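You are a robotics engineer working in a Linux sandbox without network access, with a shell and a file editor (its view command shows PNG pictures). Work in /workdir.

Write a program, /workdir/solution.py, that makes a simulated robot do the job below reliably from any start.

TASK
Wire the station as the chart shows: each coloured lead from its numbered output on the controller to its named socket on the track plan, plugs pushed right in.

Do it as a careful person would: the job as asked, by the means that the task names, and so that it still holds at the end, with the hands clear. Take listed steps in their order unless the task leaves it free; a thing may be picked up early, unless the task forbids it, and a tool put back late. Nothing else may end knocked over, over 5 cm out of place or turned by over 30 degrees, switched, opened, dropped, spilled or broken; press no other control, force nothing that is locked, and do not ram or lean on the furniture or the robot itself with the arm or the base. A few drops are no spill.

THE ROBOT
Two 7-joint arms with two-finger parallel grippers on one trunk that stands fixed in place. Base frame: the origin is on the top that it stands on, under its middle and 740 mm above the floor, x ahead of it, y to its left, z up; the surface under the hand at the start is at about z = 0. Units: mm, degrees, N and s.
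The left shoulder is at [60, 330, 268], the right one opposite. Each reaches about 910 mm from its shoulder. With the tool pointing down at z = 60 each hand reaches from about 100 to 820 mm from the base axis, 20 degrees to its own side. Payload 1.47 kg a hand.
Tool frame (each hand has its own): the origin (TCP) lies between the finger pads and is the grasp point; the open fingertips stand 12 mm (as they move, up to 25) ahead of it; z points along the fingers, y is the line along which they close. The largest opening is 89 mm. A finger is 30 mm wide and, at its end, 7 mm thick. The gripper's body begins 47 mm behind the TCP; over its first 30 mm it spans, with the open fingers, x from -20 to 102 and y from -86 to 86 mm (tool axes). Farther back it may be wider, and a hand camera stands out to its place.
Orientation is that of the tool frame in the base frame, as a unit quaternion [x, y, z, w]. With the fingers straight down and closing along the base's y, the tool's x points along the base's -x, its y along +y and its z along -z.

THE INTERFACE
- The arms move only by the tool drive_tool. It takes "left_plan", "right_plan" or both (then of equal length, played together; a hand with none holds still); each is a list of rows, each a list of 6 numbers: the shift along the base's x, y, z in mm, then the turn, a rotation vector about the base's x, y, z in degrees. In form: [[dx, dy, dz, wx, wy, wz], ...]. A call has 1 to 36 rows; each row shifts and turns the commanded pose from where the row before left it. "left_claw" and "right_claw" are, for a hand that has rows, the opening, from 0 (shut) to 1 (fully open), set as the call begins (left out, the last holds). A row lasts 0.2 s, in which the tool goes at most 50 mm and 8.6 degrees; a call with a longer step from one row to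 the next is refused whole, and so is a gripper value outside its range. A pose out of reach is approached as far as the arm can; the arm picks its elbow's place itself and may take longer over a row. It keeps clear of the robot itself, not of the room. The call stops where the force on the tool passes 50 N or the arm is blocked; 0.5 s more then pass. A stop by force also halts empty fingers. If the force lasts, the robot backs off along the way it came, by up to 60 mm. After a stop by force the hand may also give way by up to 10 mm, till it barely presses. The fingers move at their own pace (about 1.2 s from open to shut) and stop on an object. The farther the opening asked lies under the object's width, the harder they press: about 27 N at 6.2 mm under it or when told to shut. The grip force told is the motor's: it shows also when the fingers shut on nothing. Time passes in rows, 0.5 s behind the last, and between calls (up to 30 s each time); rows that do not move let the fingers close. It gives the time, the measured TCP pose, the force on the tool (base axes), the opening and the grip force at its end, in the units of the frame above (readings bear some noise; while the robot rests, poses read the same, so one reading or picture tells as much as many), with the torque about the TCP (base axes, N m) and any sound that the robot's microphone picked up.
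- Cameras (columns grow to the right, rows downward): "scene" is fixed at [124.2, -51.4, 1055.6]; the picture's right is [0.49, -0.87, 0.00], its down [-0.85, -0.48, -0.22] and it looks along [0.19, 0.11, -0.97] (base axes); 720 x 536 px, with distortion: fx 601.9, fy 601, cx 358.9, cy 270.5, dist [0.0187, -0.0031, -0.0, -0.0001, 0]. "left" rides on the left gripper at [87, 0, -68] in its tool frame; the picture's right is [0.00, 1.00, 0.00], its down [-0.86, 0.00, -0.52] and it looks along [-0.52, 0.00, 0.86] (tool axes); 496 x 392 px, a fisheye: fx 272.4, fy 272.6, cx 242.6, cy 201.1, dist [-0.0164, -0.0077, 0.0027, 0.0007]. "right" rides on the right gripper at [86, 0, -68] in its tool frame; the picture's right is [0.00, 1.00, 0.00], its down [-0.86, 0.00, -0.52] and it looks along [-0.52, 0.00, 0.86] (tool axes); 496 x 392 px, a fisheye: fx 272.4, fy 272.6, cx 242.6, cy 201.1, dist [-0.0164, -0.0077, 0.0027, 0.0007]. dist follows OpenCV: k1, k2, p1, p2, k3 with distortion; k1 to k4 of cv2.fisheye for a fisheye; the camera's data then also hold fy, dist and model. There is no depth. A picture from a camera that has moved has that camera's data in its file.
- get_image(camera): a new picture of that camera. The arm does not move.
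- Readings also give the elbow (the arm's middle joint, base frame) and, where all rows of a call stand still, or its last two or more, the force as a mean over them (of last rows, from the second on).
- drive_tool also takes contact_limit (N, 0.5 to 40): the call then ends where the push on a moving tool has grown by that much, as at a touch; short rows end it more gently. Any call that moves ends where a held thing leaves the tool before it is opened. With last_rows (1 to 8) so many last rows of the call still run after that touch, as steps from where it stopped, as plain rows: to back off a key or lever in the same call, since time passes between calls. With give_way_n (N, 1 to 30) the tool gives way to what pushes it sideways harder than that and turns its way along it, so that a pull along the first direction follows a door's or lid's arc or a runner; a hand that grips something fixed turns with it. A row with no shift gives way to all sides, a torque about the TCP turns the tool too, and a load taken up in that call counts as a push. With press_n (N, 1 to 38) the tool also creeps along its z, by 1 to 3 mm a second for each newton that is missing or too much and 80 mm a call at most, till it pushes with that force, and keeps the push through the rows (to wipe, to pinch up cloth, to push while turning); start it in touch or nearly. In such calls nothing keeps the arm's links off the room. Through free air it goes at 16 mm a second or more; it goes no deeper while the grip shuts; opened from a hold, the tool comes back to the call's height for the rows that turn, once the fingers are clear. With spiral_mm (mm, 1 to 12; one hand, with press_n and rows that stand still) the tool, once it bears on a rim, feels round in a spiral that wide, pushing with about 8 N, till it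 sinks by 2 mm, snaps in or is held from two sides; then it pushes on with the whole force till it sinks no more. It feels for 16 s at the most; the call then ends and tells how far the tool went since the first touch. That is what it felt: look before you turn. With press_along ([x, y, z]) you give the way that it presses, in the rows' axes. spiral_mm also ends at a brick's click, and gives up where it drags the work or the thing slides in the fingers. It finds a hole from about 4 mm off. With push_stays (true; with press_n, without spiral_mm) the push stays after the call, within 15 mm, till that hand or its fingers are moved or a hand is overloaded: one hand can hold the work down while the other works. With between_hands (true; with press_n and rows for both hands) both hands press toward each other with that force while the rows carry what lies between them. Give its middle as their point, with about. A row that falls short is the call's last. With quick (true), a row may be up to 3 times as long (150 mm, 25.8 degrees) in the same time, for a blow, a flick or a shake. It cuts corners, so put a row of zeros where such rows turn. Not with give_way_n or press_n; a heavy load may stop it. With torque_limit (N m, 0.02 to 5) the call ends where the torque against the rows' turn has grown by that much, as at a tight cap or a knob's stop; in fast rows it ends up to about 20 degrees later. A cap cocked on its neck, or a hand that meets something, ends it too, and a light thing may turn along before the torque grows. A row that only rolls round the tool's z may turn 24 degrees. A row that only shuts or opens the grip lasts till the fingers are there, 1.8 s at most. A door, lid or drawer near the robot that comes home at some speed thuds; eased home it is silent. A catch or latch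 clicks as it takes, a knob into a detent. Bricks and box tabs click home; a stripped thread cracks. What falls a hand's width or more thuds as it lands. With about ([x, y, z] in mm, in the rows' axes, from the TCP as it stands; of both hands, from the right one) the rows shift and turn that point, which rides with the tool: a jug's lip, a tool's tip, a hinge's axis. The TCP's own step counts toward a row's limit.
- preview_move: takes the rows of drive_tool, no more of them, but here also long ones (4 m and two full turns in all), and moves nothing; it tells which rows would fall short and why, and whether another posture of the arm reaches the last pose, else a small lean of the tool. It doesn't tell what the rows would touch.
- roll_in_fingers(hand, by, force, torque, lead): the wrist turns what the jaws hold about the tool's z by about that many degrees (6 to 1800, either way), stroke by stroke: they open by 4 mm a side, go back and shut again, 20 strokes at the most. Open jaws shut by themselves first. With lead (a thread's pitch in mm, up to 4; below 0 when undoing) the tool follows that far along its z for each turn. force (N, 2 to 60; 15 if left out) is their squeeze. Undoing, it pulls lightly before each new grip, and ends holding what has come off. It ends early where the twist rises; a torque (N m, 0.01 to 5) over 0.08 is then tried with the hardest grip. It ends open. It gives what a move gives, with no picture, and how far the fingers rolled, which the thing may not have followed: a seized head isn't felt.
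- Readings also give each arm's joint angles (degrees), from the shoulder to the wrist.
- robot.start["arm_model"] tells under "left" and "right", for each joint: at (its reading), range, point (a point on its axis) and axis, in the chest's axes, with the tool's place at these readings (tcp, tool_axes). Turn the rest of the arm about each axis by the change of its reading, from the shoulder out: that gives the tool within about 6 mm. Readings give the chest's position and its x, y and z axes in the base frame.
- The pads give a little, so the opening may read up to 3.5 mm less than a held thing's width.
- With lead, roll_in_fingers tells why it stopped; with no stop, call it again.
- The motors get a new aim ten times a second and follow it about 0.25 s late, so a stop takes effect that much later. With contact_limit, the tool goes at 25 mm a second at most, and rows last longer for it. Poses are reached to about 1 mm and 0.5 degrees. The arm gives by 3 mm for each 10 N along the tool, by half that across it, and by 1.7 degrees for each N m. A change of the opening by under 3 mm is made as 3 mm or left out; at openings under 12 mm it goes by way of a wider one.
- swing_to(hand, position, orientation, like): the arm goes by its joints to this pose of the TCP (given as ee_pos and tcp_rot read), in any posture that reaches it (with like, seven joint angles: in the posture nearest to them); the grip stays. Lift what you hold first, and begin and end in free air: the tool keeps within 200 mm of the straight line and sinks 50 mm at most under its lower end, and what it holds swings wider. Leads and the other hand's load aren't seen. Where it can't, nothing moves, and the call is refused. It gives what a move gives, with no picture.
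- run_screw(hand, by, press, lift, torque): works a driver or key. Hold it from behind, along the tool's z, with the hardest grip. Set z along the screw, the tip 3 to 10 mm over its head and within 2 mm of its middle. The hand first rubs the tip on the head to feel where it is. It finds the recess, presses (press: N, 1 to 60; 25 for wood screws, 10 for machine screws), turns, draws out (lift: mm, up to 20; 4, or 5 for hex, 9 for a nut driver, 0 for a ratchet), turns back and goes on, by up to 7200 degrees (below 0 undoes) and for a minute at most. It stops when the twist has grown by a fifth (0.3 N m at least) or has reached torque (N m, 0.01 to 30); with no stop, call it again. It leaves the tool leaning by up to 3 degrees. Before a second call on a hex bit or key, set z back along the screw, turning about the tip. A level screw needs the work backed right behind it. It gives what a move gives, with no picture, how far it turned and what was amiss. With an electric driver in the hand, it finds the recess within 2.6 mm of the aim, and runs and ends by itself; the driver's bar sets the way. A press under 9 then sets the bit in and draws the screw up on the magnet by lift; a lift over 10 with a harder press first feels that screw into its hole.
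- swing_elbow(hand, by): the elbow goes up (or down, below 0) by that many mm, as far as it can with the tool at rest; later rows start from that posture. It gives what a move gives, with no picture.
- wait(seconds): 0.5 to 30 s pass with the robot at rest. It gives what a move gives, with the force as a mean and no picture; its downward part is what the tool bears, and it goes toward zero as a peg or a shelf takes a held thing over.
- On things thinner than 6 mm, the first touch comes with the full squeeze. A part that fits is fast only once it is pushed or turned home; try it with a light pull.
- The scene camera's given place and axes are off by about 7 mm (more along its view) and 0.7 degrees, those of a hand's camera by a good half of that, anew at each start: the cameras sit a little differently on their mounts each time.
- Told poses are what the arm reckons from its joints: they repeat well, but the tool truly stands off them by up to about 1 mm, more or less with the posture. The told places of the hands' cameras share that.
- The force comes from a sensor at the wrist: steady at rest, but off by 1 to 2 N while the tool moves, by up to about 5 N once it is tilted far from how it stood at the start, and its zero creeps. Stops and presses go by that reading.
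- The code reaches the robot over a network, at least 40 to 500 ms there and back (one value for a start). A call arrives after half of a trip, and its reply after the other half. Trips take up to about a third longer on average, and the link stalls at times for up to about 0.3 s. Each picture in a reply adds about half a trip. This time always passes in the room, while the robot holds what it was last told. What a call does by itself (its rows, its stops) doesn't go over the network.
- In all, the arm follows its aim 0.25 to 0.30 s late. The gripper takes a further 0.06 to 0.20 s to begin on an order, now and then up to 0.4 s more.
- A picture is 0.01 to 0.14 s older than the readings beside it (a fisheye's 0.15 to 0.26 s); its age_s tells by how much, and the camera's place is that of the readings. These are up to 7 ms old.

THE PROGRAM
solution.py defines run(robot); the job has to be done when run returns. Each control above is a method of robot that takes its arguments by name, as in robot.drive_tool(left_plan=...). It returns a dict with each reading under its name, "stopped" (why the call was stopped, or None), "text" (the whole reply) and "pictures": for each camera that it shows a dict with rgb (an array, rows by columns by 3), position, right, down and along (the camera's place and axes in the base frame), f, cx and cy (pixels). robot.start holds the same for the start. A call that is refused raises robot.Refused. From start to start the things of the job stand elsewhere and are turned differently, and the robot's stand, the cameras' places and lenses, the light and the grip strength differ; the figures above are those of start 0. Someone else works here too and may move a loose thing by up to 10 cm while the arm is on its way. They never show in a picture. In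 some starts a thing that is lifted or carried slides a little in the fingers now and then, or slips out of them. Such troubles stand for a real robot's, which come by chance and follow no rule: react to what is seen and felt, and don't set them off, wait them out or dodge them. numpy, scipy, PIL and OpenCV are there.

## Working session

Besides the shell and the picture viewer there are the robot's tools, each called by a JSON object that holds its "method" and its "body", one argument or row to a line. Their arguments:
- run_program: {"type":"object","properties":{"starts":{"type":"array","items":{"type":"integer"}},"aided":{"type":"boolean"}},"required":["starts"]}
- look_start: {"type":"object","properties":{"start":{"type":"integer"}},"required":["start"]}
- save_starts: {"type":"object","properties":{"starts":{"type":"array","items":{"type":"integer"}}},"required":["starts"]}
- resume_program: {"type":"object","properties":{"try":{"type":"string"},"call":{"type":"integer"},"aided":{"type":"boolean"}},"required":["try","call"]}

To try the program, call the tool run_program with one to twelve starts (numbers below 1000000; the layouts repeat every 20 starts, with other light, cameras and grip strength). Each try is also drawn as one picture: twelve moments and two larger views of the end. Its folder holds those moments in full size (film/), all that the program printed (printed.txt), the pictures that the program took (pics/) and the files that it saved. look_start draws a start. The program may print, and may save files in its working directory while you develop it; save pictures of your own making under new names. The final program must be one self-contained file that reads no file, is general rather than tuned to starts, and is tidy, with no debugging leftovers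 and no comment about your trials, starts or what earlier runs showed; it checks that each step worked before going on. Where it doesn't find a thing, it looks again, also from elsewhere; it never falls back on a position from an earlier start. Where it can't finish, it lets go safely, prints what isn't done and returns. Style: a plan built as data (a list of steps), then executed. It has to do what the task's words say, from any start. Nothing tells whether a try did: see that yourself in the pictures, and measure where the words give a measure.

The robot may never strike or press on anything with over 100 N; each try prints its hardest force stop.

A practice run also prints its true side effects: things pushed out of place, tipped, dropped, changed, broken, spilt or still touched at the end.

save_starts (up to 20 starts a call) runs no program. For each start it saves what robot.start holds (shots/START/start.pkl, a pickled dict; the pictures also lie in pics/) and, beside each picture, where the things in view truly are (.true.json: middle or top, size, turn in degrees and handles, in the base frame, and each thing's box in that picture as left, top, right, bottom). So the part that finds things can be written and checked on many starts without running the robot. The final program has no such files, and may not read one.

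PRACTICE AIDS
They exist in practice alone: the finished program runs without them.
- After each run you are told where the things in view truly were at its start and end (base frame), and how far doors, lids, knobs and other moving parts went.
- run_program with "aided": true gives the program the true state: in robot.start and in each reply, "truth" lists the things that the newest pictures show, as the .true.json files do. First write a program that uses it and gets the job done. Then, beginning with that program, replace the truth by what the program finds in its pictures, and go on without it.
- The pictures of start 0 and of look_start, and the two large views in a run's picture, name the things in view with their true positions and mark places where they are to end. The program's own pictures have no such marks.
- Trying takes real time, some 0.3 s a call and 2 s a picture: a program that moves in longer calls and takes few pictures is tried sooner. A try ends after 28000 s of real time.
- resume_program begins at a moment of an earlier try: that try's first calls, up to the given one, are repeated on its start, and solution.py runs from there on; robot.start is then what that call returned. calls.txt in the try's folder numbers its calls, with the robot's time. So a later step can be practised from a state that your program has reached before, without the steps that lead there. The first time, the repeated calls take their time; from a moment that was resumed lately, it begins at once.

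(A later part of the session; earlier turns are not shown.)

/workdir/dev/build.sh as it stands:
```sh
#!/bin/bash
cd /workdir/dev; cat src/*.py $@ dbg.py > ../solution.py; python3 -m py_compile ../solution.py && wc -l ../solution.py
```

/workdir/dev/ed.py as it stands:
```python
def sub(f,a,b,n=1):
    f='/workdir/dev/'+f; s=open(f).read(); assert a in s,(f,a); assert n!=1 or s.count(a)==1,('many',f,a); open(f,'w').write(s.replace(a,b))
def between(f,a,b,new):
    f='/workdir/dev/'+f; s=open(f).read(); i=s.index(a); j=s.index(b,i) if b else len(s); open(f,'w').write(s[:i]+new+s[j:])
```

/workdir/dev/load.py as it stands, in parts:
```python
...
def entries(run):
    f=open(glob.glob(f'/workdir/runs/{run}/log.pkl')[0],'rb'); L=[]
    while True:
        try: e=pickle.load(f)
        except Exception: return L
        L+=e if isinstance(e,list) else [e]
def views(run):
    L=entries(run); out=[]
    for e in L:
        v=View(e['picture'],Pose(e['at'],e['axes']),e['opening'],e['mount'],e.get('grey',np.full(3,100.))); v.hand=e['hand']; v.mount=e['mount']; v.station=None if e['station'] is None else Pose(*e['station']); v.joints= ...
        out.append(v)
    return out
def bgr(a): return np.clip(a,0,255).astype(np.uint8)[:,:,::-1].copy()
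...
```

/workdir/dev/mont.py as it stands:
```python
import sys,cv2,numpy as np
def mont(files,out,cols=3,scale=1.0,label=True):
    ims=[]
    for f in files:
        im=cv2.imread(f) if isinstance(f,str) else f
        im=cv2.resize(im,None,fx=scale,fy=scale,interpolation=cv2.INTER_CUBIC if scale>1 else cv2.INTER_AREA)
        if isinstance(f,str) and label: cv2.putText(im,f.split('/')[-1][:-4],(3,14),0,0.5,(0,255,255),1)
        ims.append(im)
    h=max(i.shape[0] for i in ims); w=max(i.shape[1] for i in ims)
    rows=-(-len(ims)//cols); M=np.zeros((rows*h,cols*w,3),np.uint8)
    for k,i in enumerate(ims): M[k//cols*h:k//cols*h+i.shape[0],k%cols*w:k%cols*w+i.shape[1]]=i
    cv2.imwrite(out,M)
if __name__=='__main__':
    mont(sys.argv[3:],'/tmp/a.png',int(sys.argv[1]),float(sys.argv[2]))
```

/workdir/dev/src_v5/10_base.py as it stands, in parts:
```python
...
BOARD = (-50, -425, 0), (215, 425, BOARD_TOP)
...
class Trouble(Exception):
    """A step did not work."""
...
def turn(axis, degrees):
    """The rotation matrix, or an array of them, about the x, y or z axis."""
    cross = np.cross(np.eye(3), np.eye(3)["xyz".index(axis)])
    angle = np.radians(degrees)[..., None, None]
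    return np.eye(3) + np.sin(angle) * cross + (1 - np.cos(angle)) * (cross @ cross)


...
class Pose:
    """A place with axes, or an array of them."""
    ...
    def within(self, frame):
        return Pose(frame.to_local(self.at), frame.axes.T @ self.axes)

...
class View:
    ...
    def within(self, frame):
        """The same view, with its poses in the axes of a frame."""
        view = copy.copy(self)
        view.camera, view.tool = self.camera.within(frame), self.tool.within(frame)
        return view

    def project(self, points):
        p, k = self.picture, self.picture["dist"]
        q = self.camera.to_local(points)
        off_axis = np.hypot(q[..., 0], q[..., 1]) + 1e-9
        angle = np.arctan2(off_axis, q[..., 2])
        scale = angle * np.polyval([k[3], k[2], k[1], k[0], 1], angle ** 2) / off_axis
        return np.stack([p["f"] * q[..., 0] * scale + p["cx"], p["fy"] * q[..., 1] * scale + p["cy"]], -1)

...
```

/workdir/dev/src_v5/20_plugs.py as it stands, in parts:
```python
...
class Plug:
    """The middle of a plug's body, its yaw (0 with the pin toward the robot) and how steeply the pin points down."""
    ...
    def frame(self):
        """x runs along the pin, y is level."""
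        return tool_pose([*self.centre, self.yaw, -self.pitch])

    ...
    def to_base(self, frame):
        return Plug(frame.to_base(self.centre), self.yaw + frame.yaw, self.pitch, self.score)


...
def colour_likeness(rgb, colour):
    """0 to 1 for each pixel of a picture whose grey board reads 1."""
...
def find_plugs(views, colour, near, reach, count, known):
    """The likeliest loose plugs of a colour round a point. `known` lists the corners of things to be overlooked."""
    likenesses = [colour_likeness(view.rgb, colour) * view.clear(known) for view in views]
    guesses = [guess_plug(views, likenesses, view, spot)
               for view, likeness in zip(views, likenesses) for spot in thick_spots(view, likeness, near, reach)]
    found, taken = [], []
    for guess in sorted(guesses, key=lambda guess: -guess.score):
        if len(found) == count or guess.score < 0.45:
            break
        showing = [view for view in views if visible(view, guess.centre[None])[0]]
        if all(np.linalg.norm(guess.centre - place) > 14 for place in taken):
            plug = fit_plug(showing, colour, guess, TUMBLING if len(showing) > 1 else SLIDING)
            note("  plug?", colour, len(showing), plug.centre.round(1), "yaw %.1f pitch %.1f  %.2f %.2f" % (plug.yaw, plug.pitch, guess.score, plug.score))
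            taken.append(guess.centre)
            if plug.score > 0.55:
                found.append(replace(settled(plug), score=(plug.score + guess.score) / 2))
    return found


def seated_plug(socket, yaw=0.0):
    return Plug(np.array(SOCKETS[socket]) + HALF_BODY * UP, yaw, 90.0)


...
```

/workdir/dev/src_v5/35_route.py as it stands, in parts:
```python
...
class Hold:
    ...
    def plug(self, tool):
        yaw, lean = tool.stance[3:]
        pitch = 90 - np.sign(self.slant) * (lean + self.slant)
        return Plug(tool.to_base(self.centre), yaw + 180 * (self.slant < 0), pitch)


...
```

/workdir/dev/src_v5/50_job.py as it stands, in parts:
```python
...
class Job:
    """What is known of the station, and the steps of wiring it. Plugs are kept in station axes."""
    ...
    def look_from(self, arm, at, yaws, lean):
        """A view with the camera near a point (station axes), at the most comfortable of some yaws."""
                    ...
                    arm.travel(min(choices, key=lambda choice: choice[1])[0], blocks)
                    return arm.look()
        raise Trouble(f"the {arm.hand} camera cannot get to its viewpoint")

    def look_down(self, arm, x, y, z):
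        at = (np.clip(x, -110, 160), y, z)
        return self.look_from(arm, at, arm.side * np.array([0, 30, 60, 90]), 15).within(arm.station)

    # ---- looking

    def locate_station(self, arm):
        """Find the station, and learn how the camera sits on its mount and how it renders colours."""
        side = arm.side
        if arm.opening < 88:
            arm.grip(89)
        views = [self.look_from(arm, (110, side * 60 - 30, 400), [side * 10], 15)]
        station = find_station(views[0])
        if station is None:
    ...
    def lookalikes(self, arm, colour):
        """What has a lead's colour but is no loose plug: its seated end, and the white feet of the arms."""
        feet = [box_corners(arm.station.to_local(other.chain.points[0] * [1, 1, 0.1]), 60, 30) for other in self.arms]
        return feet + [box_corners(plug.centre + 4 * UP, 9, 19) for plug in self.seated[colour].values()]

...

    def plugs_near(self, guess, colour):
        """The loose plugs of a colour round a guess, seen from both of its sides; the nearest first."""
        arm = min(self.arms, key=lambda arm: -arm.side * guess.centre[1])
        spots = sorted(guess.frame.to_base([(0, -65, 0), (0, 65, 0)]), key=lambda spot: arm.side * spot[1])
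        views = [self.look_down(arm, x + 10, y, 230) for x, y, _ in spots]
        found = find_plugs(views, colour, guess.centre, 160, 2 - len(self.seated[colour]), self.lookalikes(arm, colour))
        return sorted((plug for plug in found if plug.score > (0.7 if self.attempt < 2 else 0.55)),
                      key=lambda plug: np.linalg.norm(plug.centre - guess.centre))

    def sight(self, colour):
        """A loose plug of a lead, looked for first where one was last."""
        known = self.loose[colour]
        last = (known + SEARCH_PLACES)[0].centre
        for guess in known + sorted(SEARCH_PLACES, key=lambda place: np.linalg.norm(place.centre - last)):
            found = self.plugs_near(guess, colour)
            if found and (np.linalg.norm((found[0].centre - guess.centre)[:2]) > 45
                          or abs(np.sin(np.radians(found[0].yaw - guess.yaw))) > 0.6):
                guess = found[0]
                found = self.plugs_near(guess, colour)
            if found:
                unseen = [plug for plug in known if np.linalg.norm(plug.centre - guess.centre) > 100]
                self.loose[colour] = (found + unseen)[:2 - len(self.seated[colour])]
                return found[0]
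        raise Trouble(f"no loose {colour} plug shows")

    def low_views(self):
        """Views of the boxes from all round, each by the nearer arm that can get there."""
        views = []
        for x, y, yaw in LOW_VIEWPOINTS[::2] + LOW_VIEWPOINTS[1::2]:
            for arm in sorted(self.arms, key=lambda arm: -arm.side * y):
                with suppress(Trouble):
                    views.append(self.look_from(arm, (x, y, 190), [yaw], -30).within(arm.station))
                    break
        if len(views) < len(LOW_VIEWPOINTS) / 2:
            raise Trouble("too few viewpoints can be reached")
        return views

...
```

View /tmp/a.png

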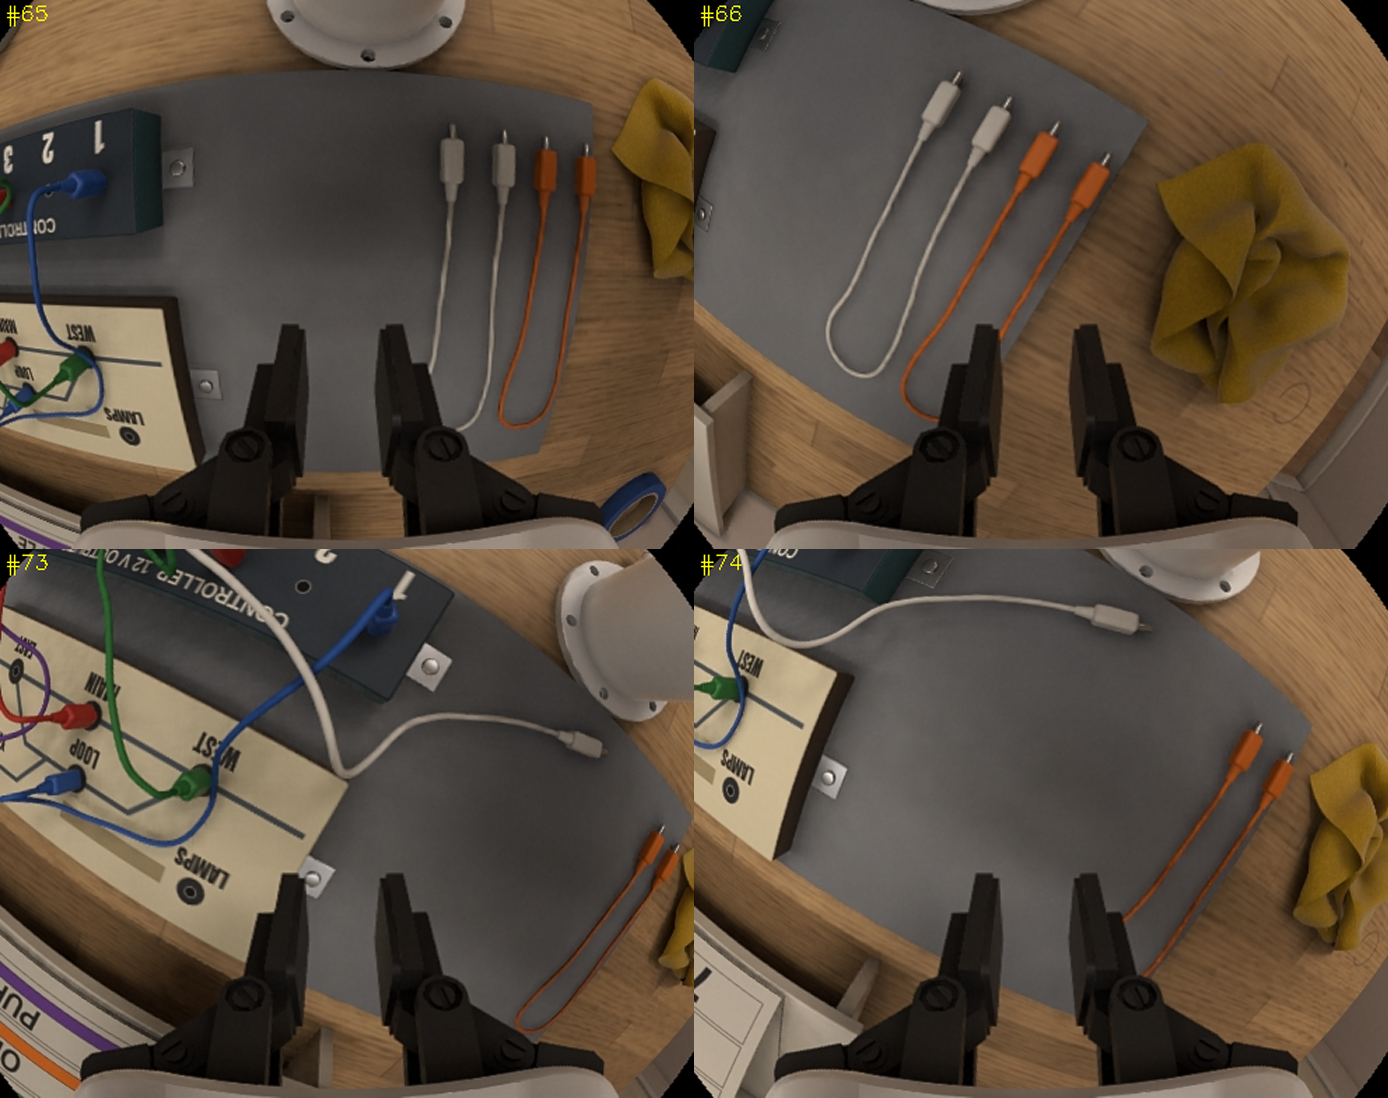

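```bash
cd /workdir/dev; cat > t45.py <<'E'
from load import *
V=views('027_start87')
ims=[]
for i in (65,66):
    v=V[i]; L=colour_likeness(v.rgb,'white')
    ims+=[bgr(v.picture['rgb'])[30:200,120:400],bgr(np.dstack([L*255]*3))[30:200,120:400]]
    w=v.within(v.station)
    for y in (322.7,355.8):
        p=w.project(np.array([-7.5,y,22.])).round().astype(int)
        rgb=cv2.GaussianBlur(v.rgb,(0,0),0.7)
        h,s,val=cv2.split(cv2.cvtColor(rgb,cv2.COLOR_RGB2HSV))
        g=np.clip(cv2.morphologyEx(val, cv2.MORPH_OPEN, np.ones((45, 45), np.uint8)), 0.35, 0.7)
        warm=rgb@np.float32([1,1,-2])/(val+.01)
        print(i,y,rgb[p[1],p[0]],'sat %.3f val %.2f ground %.2f warm %.3f'%(s[p[1],p[0]],val[p[1],p[0]],g[p[1],p[0]],warm[p[1],p[0]]),v.grey)
mont(ims,'/tmp/a.png',2,2.2)
E
python3 t45.py
```

```text
65 322.7 [1.07 1.04 0.97] sat 0.088 val 1.07 ground 0.35 warm 0.147 [97.54 90.03 85.54]
65 355.8 [1.11 1.08 1.01] sat 0.091 val 1.11 ground 0.35 warm 0.151 [97.54 90.03 85.54]
66 322.7 [1.61 1.61 1.56] sat 0.036 val 1.61 ground 0.70 warm 0.067 [97.54 90.03 85.54]
66 355.8 [1.61 1.61 1.55] sat 0.036 val 1.61 ground 0.49 warm 0.070 [97.54 90.03 85.54]
```

View /tmp/a.png

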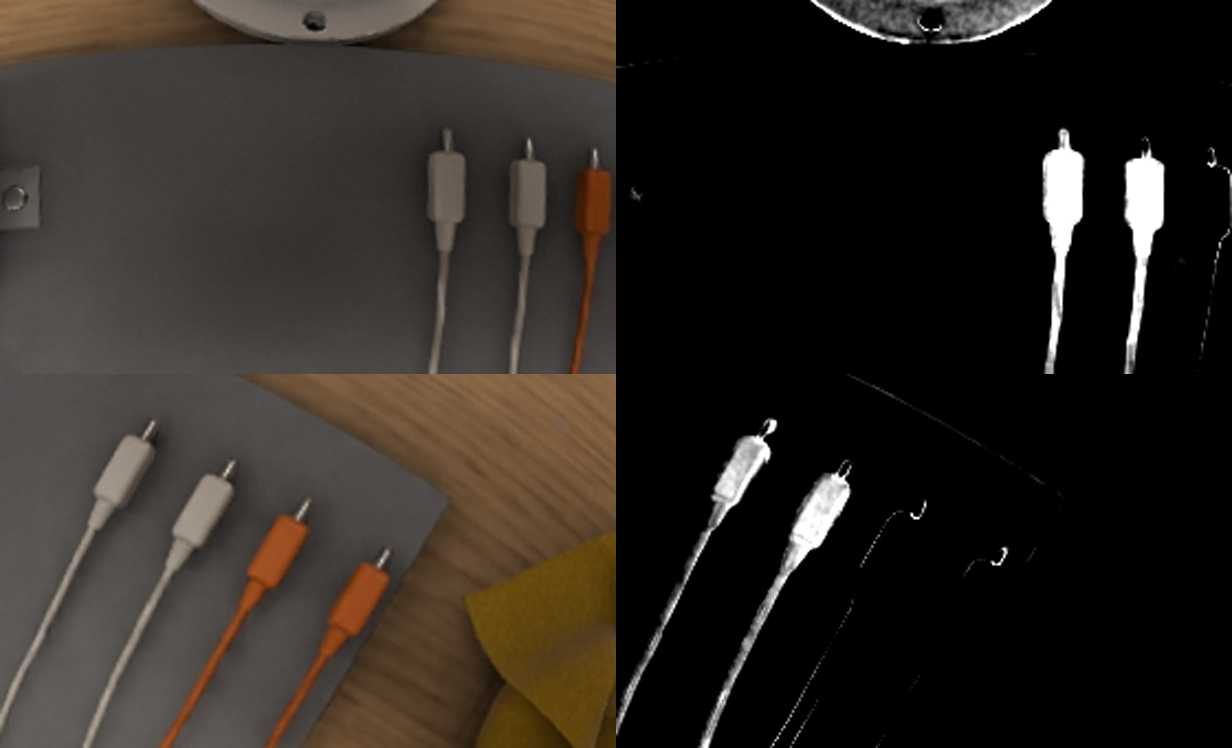

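```bash
cd /workdir/dev; cat > e46.py <<'E'
from ed import *
between('src/50_job.py','    def look_down(self','    # ---- looking\n','''    def nearer_first(self, y):
        return sorted(self.arms, key=lambda arm: -arm.side * y)

    def look_down(self, arms, x, y):
        """A view of the board round a point; if need be from farther ahead, or by the second arm."""
        for arm, ahead in itertools.product(arms, (10, 55, 100)):
            with suppress(Trouble):
                at = (np.clip(x + ahead, -110, 160), y, 230)
                return self.look_from(arm, at, arm.side * np.array([0, 30, 60, 90]), 15).within(arm.station)
        raise Trouble("no camera can get over the plug")

''')
between('src/50_job.py','    def plugs_near(self','    def sight(self','''    def plugs_near(self, guess, colour):
        """The loose plugs of a colour round a guess, seen from both of its sides; the nearest first."""
        def distance(plug):
            return np.linalg.norm(plug.centre - guess.centre)

        def believable(plug):
            return plug.score > (0.55 if distance(plug) < 10 or self.attempt > 1 else 0.7)

        arms = self.nearer_first(guess.centre[1])
        spots = sorted(guess.frame.to_base([(0, -65, 0), (0, 65, 0)]), key=lambda spot: arms[0].side * spot[1])
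        views = [self.look_down(arms, x, y) for x, y, _ in spots]
        found = find_plugs(views, colour, guess.centre, 160, 2 - len(self.seated[colour]), self.lookalikes(arms[0], colour))
        return sorted(filter(believable, found), key=distance)

''')
sub('src/50_job.py','for arm in sorted(self.arms, key=lambda arm: -arm.side * y):\n                with','for arm in self.nearer_first(y):\n                with')
sub('src/20_plugs.py','''            if plug.score > 0.55:
''','''            if plug.score > 0.55 and plug.centre[0] < BOARD[1][0]:  # behind the board stands the chart
''')
E
python3 e46.py && ./build.sh; grep -c . /workdir/runs/027_start87/calls.txt; sed -n '375,396p' /workdir/runs/027_start87/calls.txt | cut -c1-160
```

```text
1479 ../solution.py
1209
375 698.8 s drive_tool
376 700.0 s wait
377 700.2 s get_image
378 703.4 s drive_tool
379 704.5 s drive_tool
380 706.5 s drive_tool
381 708.3 s drive_tool
382 710.7 s drive_tool
383 713.7 s drive_tool
384 715.9 s drive_tool
385 718.2 s drive_tool
386 720.4 s drive_tool
387 721.6 s wait
388 721.9 s get_image
389 723.9 s swing_to
390 725.1 s wait
391 725.3 s get_image
392 727.3 s swing_to
393 729.0 s swing_to
394 730.2 s wait
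395 730.4 s get_image
396 732.8 s swing_to
```

```bash
cd /workdir/dev; ls -t *.py | head -40; ls res*.py 2>/dev/null; cat inject.py; grep -l 'def run' *.py
```

```text
e46.py
t45.py
t44.py
h_twist.py
h_fork.py
t40.py
dry.py
t43.py
t42.py
t41.py
t39.py
t38.py
h_state.py
h_sweep.py
t37.py
t36.py
t29.py
mkset.py
t35.py
dbg.py
t34.py
t33.py
t32.py
t31.py
t30.py
iset.py
insp.py
sm.py
inject.py
t28.py
t27.py
t26.py
t25.py
t24.py
t23.py
t22.py
t21.py
t20.py
t19.py
t18.py
# test harness: lifts two seated plugs and drops one plug per run
_ph, _carry, _init = Job.push_home, Job.carry, Job.__init__
def _i(self, robot):
    _init(self, robot); self.rng = np.random.default_rng(int(abs(robot.start['pictures']['scene']['position'][0]) * 1000))
    self.lifts = set(self.rng.choice(14, 2, replace=False).tolist()); self.drop = int(self.rng.integers(14)); self.n = 0; self.c = 0
def _p(self, arm, seat):
    _ph(self, arm, seat)
    if self.n in self.lifts:
        z = arm.pose.at[2]
        arm.shift(UP * (seat[2] + 5.5 - arm.aim.at[2]), 0.05); note('INJECT lift %.1f F %s' % (arm.pose.at[2] - z, arm.force))
    self.n += 1
def _c(self, arm, hold, goals):
    self.c += 1
    if self.c - 1 == self.drop:
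        move = arm.move
        def m(*st, **o):
            del arm.move
            k = int(self.rng.integers(3, len(st) - 1)); move(*st[:k], **o); arm.grip(20); arm.grip(0); note('INJECT drop', k, arm.pose.within(arm.station).at.round())
            return 'left the tool'
        arm.move = m
    return _carry(self, arm, hold, goals)
Job.__init__, Job.push_home, Job.carry = _i, _p, _c
dbg.py
e1.py
e2.py
e3.py
h_fork.py
h_sweep.py
h_twist.py
```

```bash
cd /workdir/dev; cat h_state.py; head -20 h_fork.py; sed -n 1,60p /workdir/runs/027_start87/trace.txt | grep -v '^   \.' | cut -c1-150; grep -n '^==' /workdir/runs/027_start87/trace.txt | head -12
```

```text
CALIB= {'018_start78': {'left': ([-2.1937, 2.2206, -0.4668, -0.439, -0.0221, 0.1511], [100.37, 94.15, 95.31], [254.669, -29.959, 0.076], -5.321825477421563), 'right': ([-2.0138, -1.0259, -1.3306, 0.0688, 0.0742, -0.2841], [112.19, 108.02, 114.83], [255.175, -30.689, 0.125], -5.311664657177533)}, '018_start70': {'left': ([0.8056, 3.0572, -3.8243, 0.1101, 0.1112, 0.1742], [80.37, 77.69, 76.24], [245.564, -33.246, 0.3], -0.37454011074345234), 'right': ([-0.523, 2.6461, 7.0726, -0.4177, 0.1943, 0.5069], [96.97, 93.53, 91.97], [244.98, -32.646, 0.063], -0.43162851092623694)}}
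def restored(robot, run):
    job = Job(robot)
    for arm in job.arms:
        m, g, at, yaw = CALIB[run][arm.hand]
        arm.mount, arm.grey, arm.station = np.array(m), np.array(g), Pose(np.array(at), turn("z", yaw))
    return job

YAWS= {'018_start70': {('red', 'MAIN'): -74.6, ('red', 'output 3'): 30.4, ('green', 'WEST'): -44.6, ('green', 'output 5'): 0.4, ('blue', 'output 1'): 0.4, ('blue', 'LOOP'): -104.6, ('purple', 'output 7'): -14.6, ('purple', 'SIGNAL'): 45.4, ('white', 'output 4'): 15.4, ('white', 'EAST'): -59.6, ('yellow', 'YARD'): -74.6, ('yellow', 'output 2'): 30.4, ('orange', 'LAMPS'): -59.6, ('orange', 'output 6'): -29.6}, '018_start78': {('red', 'MAIN'): -74.7, ('red', 'output 3'): 30.3, ('green', 'WEST'): -44.7, ('green', 'output 5'): -29.7, ('blue', 'output 1'): 0.3, ('blue', 'LOOP'): -104.7, ('purple', 'output 7'): -14.7, ('purple', 'SIGNAL'): 45.3, ('white', 'output 4'): -14.7, ('white', 'EAST'): -74.7, ('yellow', 'YARD'): -74.7, ('yellow', 'output 2'): 15.3, ('orange', 'LAMPS'): -44.7, ('orange', 'output 6'): -14.7}}
def run(robot):
    job = restored(robot, '018_start78'); job.doubt = (0,)
    arm = job.arms[1]
    st = arm.pose.stance
    seat = np.r_[226.8, -106.6, 80.3, st[3:]]
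    for (c, s), y in YAWS['018_start78'].items(): job.seated[c][s] = seated_plug(s, y)
    arm.move(raised(seat, 15), speed=0.15); arm.settle(raised(seat, 15))
    for f in (3.5, 9, 14, 18): job.push(arm, seat, f)
    arm.grip(23)
    peek(arm)
    ahead = turn("z", seat[3])[:, 0]
    arm.move(raised(seat, 3), speed=0.1)
    job.push(arm, seat, 3)
    arm.shift(0.7 * UP, 0.1)
    peek(arm)
    arm.shift(34 * ahead, 0.1, contact_limit=10)
    peek(arm)
    arm.move(raised(arm.aim.stance, 6), raised(seat, 2), speed=0.15, contact_limit=8)
    peek(arm)
    arm.grip(0); arm.snapped = False
station [184.7  55.4   0.3] -0.12 [-1.11  1.61 -1.44  0.15  0.22  0.01]
  plug? orange 1 [ -6.2 385.4  18. ] yaw -0.9 pitch 0.0  0.99 0.79
  plug? orange 1 [ -6.3 419.   18. ] yaw -1.6 pitch 0.0  0.98 0.82
  plug? yellow 1 [-35.2 475.1   6. ] yaw 38.6 pitch 0.0  0.59 0.61
  plug? green 1 [ -6.6 188.3  18. ] yaw 1.0 pitch 0.0  1.00 0.86
  plug? green 1 [ -6.5 221.3  18. ] yaw 0.6 pitch 0.0  1.00 0.87
  plug? blue 1 [ -6.5 255.3  18. ] yaw 0.0 pitch 0.0  1.00 0.86
  plug? blue 1 [ -6.2 288.4  18. ] yaw -0.2 pitch 0.0  1.00 0.82
  plug? white 1 [ -7.1 355.6  18. ] yaw -0.0 pitch 0.0  0.99 0.84
  plug? white 1 [ -7.5 322.9  18. ] yaw 0.0 pitch 0.0  0.95 0.80
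station [184.5  55.    0.7] 0.04 [ 3.22 -1.97 -5.52 -0.43  0.13 -0.05]
  plug? red 1 [  -5.3 -221.5   18. ] yaw -0.8 pitch 0.0  1.00 0.86
  plug? red 1 [  -5.3 -188.4   18. ] yaw -0.9 pitch 0.0  0.99 0.85
  plug? yellow 1 [  -4.7 -328.8   18. ] yaw 0.1 pitch 0.0  0.99 0.86
  plug? yellow 1 [  -4.7 -361.8   18. ] yaw 0.5 pitch 0.0  0.99 0.86
  plug? purple 1 [  -4.8 -291.7   18. ] yaw -0.1 pitch 0.0  1.00 0.82
  plug? purple 1 [  -4.9 -258.6   18. ] yaw -0.2 pitch 0.0  1.00 0.87
  plug? white 1 [ 113.8 -136.1   44. ] yaw 98.8 pitch 0.0  0.66 0.62
chart [0.55 0.5  0.45 0.65 0.68 0.59 0.35] [0.39 0.41 0.46 0.33 0.77 0.56 0.45]
== green WEST
55:== green WEST
98:== green output 5
137:== red MAIN
177:== red output 3
222:== blue output 1
266:== blue LOOP
311:== purple output 7
356:== purple SIGNAL
404:== white output 4
444:== white EAST
459:== white EAST
474:== white EAST
```

```bash
cd /workdir/dev; cat > mkres.py <<'E'
# python3 mkres.py RUN n_connected -> h_res.py
from load import *
run,n=sys.argv[1],int(sys.argv[2])
E=entries(run); cal={}
for e in E: cal[e['hand']]=(e['mount'].round(4).tolist(),e['grey'].round(2).tolist(),e['station'][0].round(3).tolist(),float(Pose(*e['station']).yaw))
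seated=[]; loose={}; cur=None
for l in open(f'/workdir/runs/{run}/trace.txt'):
    if l.startswith('== ') and len(seated)<n: cur=tuple(l[3:].strip().split(' ',1))
    if l.startswith('  carry yaw') and len(seated)<n: seated.append((*cur,float(l.split()[2])-cal['left'][3]))
    m=re.match(r'  plug\? (\w+) 1 \[(.*)\] yaw .* (\S+) (\S+)$',l)
    if m and cur is None and float(m[3])>0.9: loose.setdefault(m[1],[]).append([float(x) for x in m[2].split()])
for c,s,y in seated: loose.pop(c,None)
open('h_res.py','w').write(f'''
def _prep(self):
    for arm in self.arms:
        m, g, at, yaw = {cal}[arm.hand]
        arm.mount, arm.grey, arm.station = np.array(m), np.array(g), Pose(np.array(at), turn("z", yaw))
    self.doubt = (0,)
    for c, s, y in {seated}: self.seated[c][s] = seated_plug(s, y)
    for c, ps in {loose}.items(): self.loose[c] = sorted([Plug(np.array(p), 0.0, 0.0, 0.9) for p in ps], key=lambda p: abs(p.centre[1]))
    self.wiring = {{"blue": ("output 1", "LOOP"), "yellow": ("output 2", "YARD"), "red": ("output 3", "MAIN"),"white": ("output 4", "EAST"), "green": ("output 5", "WEST"), "orange": ("output 6", "LAMPS"),"purple": ("output 7", "SIGNAL")}}
    return []
Job.preparation = _prep
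''')
E
python3 mkres.py 027_start87 9; cat h_res.py | cut -c1-400; ./build.sh h_res.py
```

```text
def _prep(self):
    for arm in self.arms:
        m, g, at, yaw = {'left': ([-1.107, 1.6119, -1.4361, 0.1458, 0.2185, 0.0117], [97.54, 90.03, 85.54], [184.718, 55.358, 0.255], -0.12140691992641861), 'right': ([3.2192, -1.9692, -5.5204, -0.4341, 0.1252, -0.046], [83.68, 78.97, 77.32], [184.491, 54.966, 0.651], 0.037774736938939145)}[arm.hand]
        arm.mount, arm.grey, arm.station = np.array(m), np.array(g), Pose(np.array(at), turn("z", yaw))
    self.doubt = (0,)
    for c, s, y in [('green', 'WEST', -14.878593080073582), ('green', 'output 5', 45.12140691992642), ('red', 'MAIN', -24.878593080073582), ('red', 'output 3', 0.12140691992641861), ('blue', 'output 1', 45.12140691992642), ('blue', 'LOOP', -59.87859308007358), ('purple', 'output 7', 15.121406919926418), ('purple', 'SIGNAL', 45.12140691992642), ('white', 'output 4', 75.12140691992641)]: self.seated
    for c, ps in {'orange': [[-6.2, 385.4, 18.0], [-6.3, 419.0, 18.0]], 'yellow': [[-4.7, -328.8, 18.0], [-4.7, -361.8, 18.0]]}.items(): self.loose[c] = sorted([Plug(np.array(p), 0.0, 0.0, 0.9) for p in ps], key=lambda p: abs(p.centre[1]))
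    self.wiring = {"blue": ("output 1", "LOOP"), "yellow": ("output 2", "YARD"), "red": ("output 3", "MAIN"),"white": ("output 4", "EAST"), "green": ("output 5", "WEST"), "orange": ("output 6", "LAMPS"),"purple": ("output 7", "SIGNAL")}
    return []
Job.preparation = _prep
1490 ../solution.py
```

{"method": "resume_program", "body": {
  "try": "027_start87",
  "call": 388
}}

```text
start 87: the program ran to its end; ended at 2192 s after 899 calls; force stops 0; side effects: none; picture: runs/028_start87/film.png
truly, at the start (base frame, mm): red lead middle [288.0, -150.0, 14.0]; red plug middle [178.0, -133.0, 18.0], turned 90.0 degrees; red plug middle [178.0, -166.0, 18.0], turned 90.0 degrees; blue lead middle [288.0, 327.0, 14.0]; blue plug middle [178.0, 344.0, 18.0], turned 90.0 degrees; blue plug middle [178.0, 311.0, 18.0], turned 90.0 degrees; yellow lead middle [289.0, -290.0, 14.0]; yellow plug middle [178.0, -273.0, 18.0], turned 90.0 degrees; yellow plug middle [178.0, -306.0, 18.0], turned 90.0 degrees; green lead middle [288.0, 260.0, 14.0]; green plug middle [178.0, 277.0, 18.0], turned 90.0 degrees; green plug middle [178.0, 244.0, 18.0], turned 90.0 degrees; white lead middle [288.0, 394.0, 14.0]; white plug middle [178.0, 411.0, 18.0], turned 90.0 degrees; white plug middle [178.0, 378.0, 18.0], turned 90.0 degrees; purple lead middle [289.0, -220.0, 14.0]
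truly, at the end (base frame, mm): red lead middle [228.0, 19.0, 61.0]; red plug middle [296.0, 55.0, 52.0], turned 63.0 degrees; red plug middle [184.0, 97.0, 61.0], turned 89.0 degrees; blue lead middle [292.0, 126.0, 71.0]; blue plug middle [337.0, 60.0, 51.0], turned 30.0 degrees; blue plug middle [184.0, 181.0, 61.0], turned 134.0 degrees; yellow lead middle [260.0, 29.0, 73.0]; yellow plug middle [365.0, -30.0, 52.0], turned 74.0 degrees; yellow plug middle [184.0, 139.0, 61.0], turned 104.0 degrees; green lead middle [225.0, 68.0, 76.0]; green plug middle [184.0, 13.0, 62.0], turned 47.0 degrees; green plug middle [297.0, 139.0, 52.0], turned 77.0 degrees; white lead middle [263.0, 44.0, 78.0]; white plug middle [184.0, 55.0, 62.0], turned 165.0 degrees; white plug middle [297.0, -30.0, 51.0], turned 104.0 degrees; purple lead middle [277.0, -28.0, 67.0]
The station is wired.
cpu 68 t 2192 calls 870
```

```bash
cd /workdir/runs; grep -v '^   \.' 028_start87/trace.txt | grep -v '    push\|hop' | cut -c1-220 | head -150
```

```text
== white EAST
  plug? white 2 [-28.9  42.2  39.3] yaw 10.6 pitch 59.1  0.54 0.49
  plug? white 1 [-21.9 -41.9  54. ] yaw -14.4 pitch 75.0  0.49 0.49
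  plug? white 1 [-24.  -82.3  54. ] yaw 368.3 pitch 50.0  0.47 0.50
  plug? white 1 [-23.9  -2.1  54. ] yaw 327.0 pitch 50.0  0.46 0.48
  plug? white 2 [-26.1 274.7  17.5] yaw 289.7 pitch 8.1  0.89 0.77
  plug? white 2 [-26.2 274.1  17.1] yaw 289.8 pitch 4.7  0.88 0.77
l 1.18 s30 k10 | l 1.21 s25 k20 | l 1.40 s35 k0 | l 1.70 s20 k20
  close look [-0.7 -1.4  0. ] -0.2 0.66
      text: left hand out of reach, approached as far as the arm can: row 1 (row 1: the arm would meet the robot's body; short by 28.0 mm and 0.0 degrees) left joints allow a turn about the tool's z of: [70.0, -360.0] st
      text: left hand out of reach, approached as far as the arm can: row 1 (row 1: the arm would meet the robot's body; short by 3.0 mm and 0.0 degrees) left joints allow a turn about the tool's z of: [0.0, -30.0] stops
      text: left hand out of reach, approached as far as the arm can: row 1 (row 1: the arm would meet the robot's body; short by 3.0 mm and 0.0 degrees) left joints allow a turn about the tool's z of: [0.0, -30.0] stops
      text: left joints allow a turn about the tool's z of: [0.0, -30.0] stops so far: 1
TROUBLE the fingers met something over the plug
== white EAST
  plug? white 2 [-26.2 274.1  15.9] yaw 288.8 pitch 10.0  0.78 0.56
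l 1.59 s20 k20 | l 1.61 s25 k10 | l 2.19 s35 k0 | l 2.71 s30 k0
  close look [-0.1 -1.8  0. ] 1.7 0.80
      text: left hand out of reach, approached as far as the arm can: row 1 (row 1: the arm would meet the robot's body; short by 26.0 mm and 1.0 degrees) left joints allow a turn about the tool's z of: [70.0, -160.0] st
      text: left hand out of reach, approached as far as the arm can: row 1 (row 1: the arm would meet the robot's body; short by 5.0 mm and 0.0 degrees) left joints allow a turn about the tool's z of: [0.0, -40.0] stops
      text: left hand out of reach, approached as far as the arm can: row 1 (row 1: the arm would meet the robot's body; short by 3.0 mm and 0.0 degrees) left joints allow a turn about the tool's z of: [0.0, -40.0] stops
      text: left joints allow a turn about the tool's z of: [0.0, -40.0] stops so far: 2
TROUBLE the fingers met something over the plug
== white EAST
  plug? white 2 [-26.3 274.4  17. ] yaw 290.0 pitch 4.1  0.86 0.75
l 2.04 s35 k10 | l 2.18 s25 k20 | l 2.79 s42 k0 | l 3.33 s30 k10
  close look [-0.3 -0.9  0. ] -1.1 0.79
      text: left hand out of reach, approached as far as the arm can: row 1 (row 1: the arm would meet the robot's body; short by 25.0 mm and 1.0 degrees) left joints allow a turn about the tool's z of: [10.0, -50.0] sto
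      text: left hand out of reach, approached as far as the arm can: row 1 (row 1: the arm would meet the robot's body; short by 3.0 mm and 0.0 degrees) left joints allow a turn about the tool's z of: [0.0, -10.0] stops
      text: left hand out of reach, approached as far as the arm can: row 1 (row 1: the arm would meet the robot's body; short by 3.0 mm and 0.0 degrees) left joints allow a turn about the tool's z of: [0.0, -10.0] stops
      text: left joints allow a turn about the tool's z of: [0.0, -10.0] stops so far: 3
TROUBLE the fingers met something over the plug
== white EAST
  plug? white 2 [-26.  273.8  17.2] yaw 289.4 pitch 7.4  0.95 0.78
l 2.72 s25 k20 | l 3.49 s30 k10 | l 3.63 s20 k20 | l 3.94 s35 k0
  close look [-0.  -1.4  0. ] -0.6 0.82
      text: left hand out of reach, approached as far as the arm can: row 1 (row 1: the arm would meet the robot's body; short by 25.0 mm and 1.0 degrees) left joints allow a turn about the tool's z of: [70.0, -360.0] st
      text: left hand out of reach, approached as far as the arm can: row 1 (row 1: the arm would meet the robot's body; short by 3.0 mm and 0.0 degrees) left joints allow a turn about the tool's z of: [0.0, -20.0] stops
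      text: left joints allow a turn about the tool's z of: [0.0, -10.0] stops so far: 4
TROUBLE the fingers met something over the plug
== white EAST
  plug? white 2 [-26.1 273.8  17.1] yaw 289.3 pitch 3.1  0.93 0.76
l 3.91 s42 k0 | l 4.02 s35 k10 | l 4.35 s25 k20 | l 4.36 s30 k20
      text: left hand out of reach, approached as far as the arm can: row 3 (row 3: the arm would meet the robot's body; short by 17.0 mm and 0.0 degrees) left joints allow a turn about the tool's z of: [60.0, -10.0] sto
  close look [-0.8 -0.4  0. ] -0.0 0.82
      text: left hand out of reach, approached as far as the arm can: row 1 (row 1: the arm would meet the robot's body; short by 27.0 mm and 0.0 degrees) left joints allow a turn about the tool's z of: [60.0, -10.0] sto
      text: left hand out of reach, approached as far as the arm can: row 1 (row 1: the arm would meet the robot's body; short by 3.0 mm and 0.0 degrees) left joints allow a turn about the tool's z of: [0.0, -20.0] stops
      text: left joints allow a turn about the tool's z of: [0.0, -10.0] stops so far: 4
TROUBLE the fingers met something over the plug
== white EAST
  plug? white 2 [-26.  274.3  18.5] yaw 286.2 pitch -23.2  0.85 0.72


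TROUBLE no hand can take the white plug where it lies
== yellow YARD
  plug? yellow 2 [  -6.  -328.4   17.6] yaw -0.1 pitch -2.5  1.00 0.87
  plug? yellow 2 [  -6.  -361.4   17.4] yaw -0.4 pitch -3.0  1.00 0.85
l 0.74 s30 k0 | r 0.75 s25 k0 | l 0.77 s35 k0 | r 0.91 s30 k0
  close look [ 2.4 -0.5  0. ] -0.5 0.85
  down to [-0.   0.2 -1.8]  -0.8
  carry yaw -15 cost 0.56 best -15
  socket [-0.1  0.5  0. ]
== yellow output 2
  plug? yellow 2 [  44.4 -300.    18.3] yaw 42.6 pitch -9.6  0.98 0.76
  plug? yellow 2 [  43.9 -301.2   16.4] yaw 42.1 pitch -2.9  0.97 0.82
r 0.54 s35 k0 | r 0.60 s30 k0 | l 1.09 s30 k0 | l 1.16 s35 k0
  close look [-1.4  0.7  0. ] -0.1 0.85
  down to [ 0.3 -0.  -1.7] touched -0.6
  carry yaw 15 cost 0.20 best 15
  socket [1.1 1.3 0. ]
== orange LAMPS
  plug? orange 2 [ -7.1 418.9  18. ] yaw -0.0 pitch -5.7  1.00 0.83
  plug? orange 2 [ -6.7 385.8  16.5] yaw 0.1 pitch 0.2  0.99 0.78
l 0.58 s20 k0 | l 0.88 s25 k0 | l 1.01 s30 k0 | l 1.19 s35 k0
  close look [ 1.3 -1.1  0. ] 0.5 0.87
  down to [ 0.2 -0.2  2. ] touched 2.9
  carry yaw -45 cost 0.54 best -45
  socket [-1.1 -1.1  0. ]
== orange output 6
  plug? orange 2 [ 88.6 302.8  18. ] yaw 311.2 pitch -15.8  0.89 0.65
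  plug? orange 2 [ 87.4 304.6  17.4] yaw 312.5 pitch -3.1  0.95 0.78
r 1.15 s30 k-10 | l 1.17 s30 k-10 | l 1.53 s25 k-10 | l 1.55 s42 k0
  close look [ 1.5 -0.8  0. ] 0.7 0.88
  down to [ 0.7 -0.4 -0.6] touched 0.4
  carry yaw 15 cost 0.70 best 15
  socket [0.8 1.1 0. ]
  fits {'MAIN': '0.35', 'output 3': '0.66', 'LAMPS': '0.61', 'output 6': '0.50', 'YARD': '0.59', 'output 2': '0.68', 'WEST': '0.20', 'output 5': '0.65', 'output 1': '0.73', 'LOOP': '0.26', 'output 7': '0.75', 'SIGNAL': '
  seated? {'MAIN': -2.0, 'output 3': 0.0, 'LAMPS': 0.5, 'output 6': 0.5, 'YARD': 0.0, 'output 2': 0.5, 'WEST': -1.0, 'output 5': 0.5, 'output 1': -0.5, 'LOOP': 1.0, 'output 7': -0.5, 'SIGNAL': 0.5, 'output 4': 2.0}
== press white output 4
r 0.29 s35 k90 | r 0.32 s30 k90 | l 0.35 s35 k90 | l 0.39 s30 k90
  comb -1
== white EAST
  plug? white 2 [-26.1 273.5  16.5] yaw 292.0 pitch -2.3  0.77 0.62
l 0.99 s35 k10 | l 1.51 s25 k20 | l 1.59 s30 k10 | l 1.67 s42 k0
  close look [ 0.  -1.6  0. ] -0.2 0.79
      text: left hand out of reach, approached as far as the arm can: row 1 (row 1: the arm would meet the robot's body; short by 26.0 mm and 1.0 degrees) left joints allow a turn about the tool's z of: [70.0, -360.0] st
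      text: left hand out of reach, approached as far as the arm can: row 2 (row 2: the arm would meet the robot's body; short by 8.0 mm and 0.0 degrees) left joints allow a turn about the tool's z of: [0.0, -10.0] stops
      text: left joints allow a turn about the tool's z of: [0.0, 0.0] stops so far: 5
TROUBLE the fingers met something over the plug
== white EAST
  plug? white 2 [-25.3 273.   18.9] yaw 288.8 pitch -26.6  0.80 0.59


TROUBLE no hand can take the white plug where it lies
== white EAST
  plug? white 2 [-25.9 273.3  17.2] yaw 293.6 pitch 4.2  0.86 0.73
l 1.38 s30 k10 | l 1.58 s25 k10 | l 1.90 s20 k20 | l 2.32 s42 k0
  close look [-0.1 -1.6  0. ] -1.9 0.82
      text: left hand out of reach, approached as far as the arm can: row 1 (row 1: the arm would meet the robot's body; short by 27.0 mm and 1.0 degrees) left joints allow a turn about the tool's z of: [70.0, -360.0] st
      text: left hand out of reach, approached as far as the arm can: row 2 (row 2: the arm would meet the robot's body; short by 8.0 mm and 0.0 degrees) left joints allow a turn about the tool's z of: [0.0, -10.0] stops
      text: left hand out of reach, approached as far as the arm can: row 1 (row 1: the arm would meet the robot's body; short by 3.0 mm and 0.0 degrees) left joints allow a turn about the tool's z of: [0.0, -10.0] stops
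      text: left joints allow a turn about the tool's z of: [0.0, -10.0] stops so far: 6
TROUBLE the fingers met something over the plug
== white EAST
SWING the left arm refuses a move: it found no way there; nothing moved [73, -83, -53, 167, -39, 98, -116] None
SWING the left arm refuses a move: it found no way there; nothing moved [73, -83, -53, 167, -39, 98, -116] None
SWING the left arm refuses a move: it found no way there; nothing moved [73, -83, -53, 167, -39, 98, -116] None
  plug? white 2 [-25.7 272.9  18.9] yaw 291.2 pitch -12.7  0.83 0.77
l 2.53 s42 k0 | l 3.01 s25 k20 | l 3.20 s35 k10 | l 3.42 s30 k20
  close look [-1.1 -0.6  0. ] 1.2 0.83
      text: left hand out of reach, approached as far as the arm can: row 1 (row 1: the arm would meet the robot's body; short by 5.0 mm and 0.0 degrees) left joints allow a turn about the tool's z of: [60.0, -360.0] sto
      text: left hand out of reach, approached as far as the arm can: row 2 (row 2: the arm would meet the robot's body; short by 7.0 mm and 0.0 degrees) left joints allow a turn about the tool's z of: [0.0, 0.0] stops s
      text: left hand out of reach, approached as far as the arm can: row 1 (row 1: the arm would meet the robot's body; short by 3.0 mm and 0.0 degrees) left joints allow a turn about the tool's z of: [0.0, 0.0] stops s
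      text: left joints allow a turn about the tool's z of: [0.0, 0.0] stops so far: 7
TROUBLE the fingers met something over the plug
== white EAST
  plug? white 2 [-26.  273.2  16.2] yaw 292.4 pitch 2.3  0.86 0.69
l 2.87 s25 k20 | l 3.47 s35 k10 | l 3.68 s20 k20 | l 3.76 s30 k10
  close look [-0.2 -1.5  0. ] 0.6 0.80
      text: left hand out of reach, approached as far as the arm can: row 1 (row 1: the arm would meet the robot's body; short by 25.0 mm and 0.0 degrees) left joints allow a turn about the tool's z of: [70.0, -350.0] st
      text: left hand out of reach, approached as far as the arm can: row 2 (row 2: the arm would meet the robot's body; short by 8.0 mm and 0.0 degrees) left joints allow a turn about the tool's z of: [0.0, -10.0] stops
      text: left hand out of reach, approached as far as the arm can: row 1 (row 1: the arm would meet the robot's body; short by 3.0 mm and 0.0 degrees) left joints allow a turn about the tool's z of: [0.0, -10.0] stops
      text: left joints allow a turn about the tool's z of: [0.0, -10.0] stops so far: 8
TROUBLE the fingers met something over the plug
== white EAST
  plug? white 2 [-25.2 273.8  16.1] yaw 289.4 pitch 4.9  0.69 0.45
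  plug? white 2 [112.9 132.6  32.3] yaw 266.5 pitch 7.3  0.53 0.59
  plug? white 2 [-26.9 275.8  14.8] yaw 297.3 pitch 20.8  0.70 0.39
  plug? white 1 [-24.4  87.1  54. ] yaw 43.5 pitch 75.0  0.52 0.40
  plug? white 1 [19.5 49.5 54. ] yaw 81.1 pitch 25.0  0.50 0.56
  plug? white 2 [-25.7 273.7  17.7] yaw 292.3 pitch -1.2  0.82 0.67
  plug? white 2 [-25.7 273.   18. ] yaw 289.1 pitch -26.4  0.82 0.62


TROUBLE no hand can take the white plug where it lies
  fits {'MAIN': '0.35', 'output 3': '0.64', 'LAMPS': '0.60', 'output 6': '0.51', 'YARD': '0.58', 'output 2': '0.68', 'WEST': '0.21', 'output 5': '0.64', 'output 1': '0.75', 'LOOP': '0.27', 'output 7': '0.72', 'SIGNAL': '
  seated? {'MAIN': -0.5, 'output 3': 0.0, 'LAMPS': 0.5, 'output 6': 0.0, 'YARD': -0.5, 'output 2': 0.5, 'WEST': 0.0, 'output 5': -0.5, 'output 1': -0.5, 'LOOP': 1.5, 'output 7': -1.0, 'SIGNAL': 0.0, 'output 4': 0.5}
== white EAST
  plug? white 2 [-26.2 273.2  16.7] yaw 292.7 pitch 4.6  0.85 0.76
l 0.88 s30 k10 | l 1.10 s35 k0 | l 1.16 s25 k20 | l 1.47 s20 k20
```

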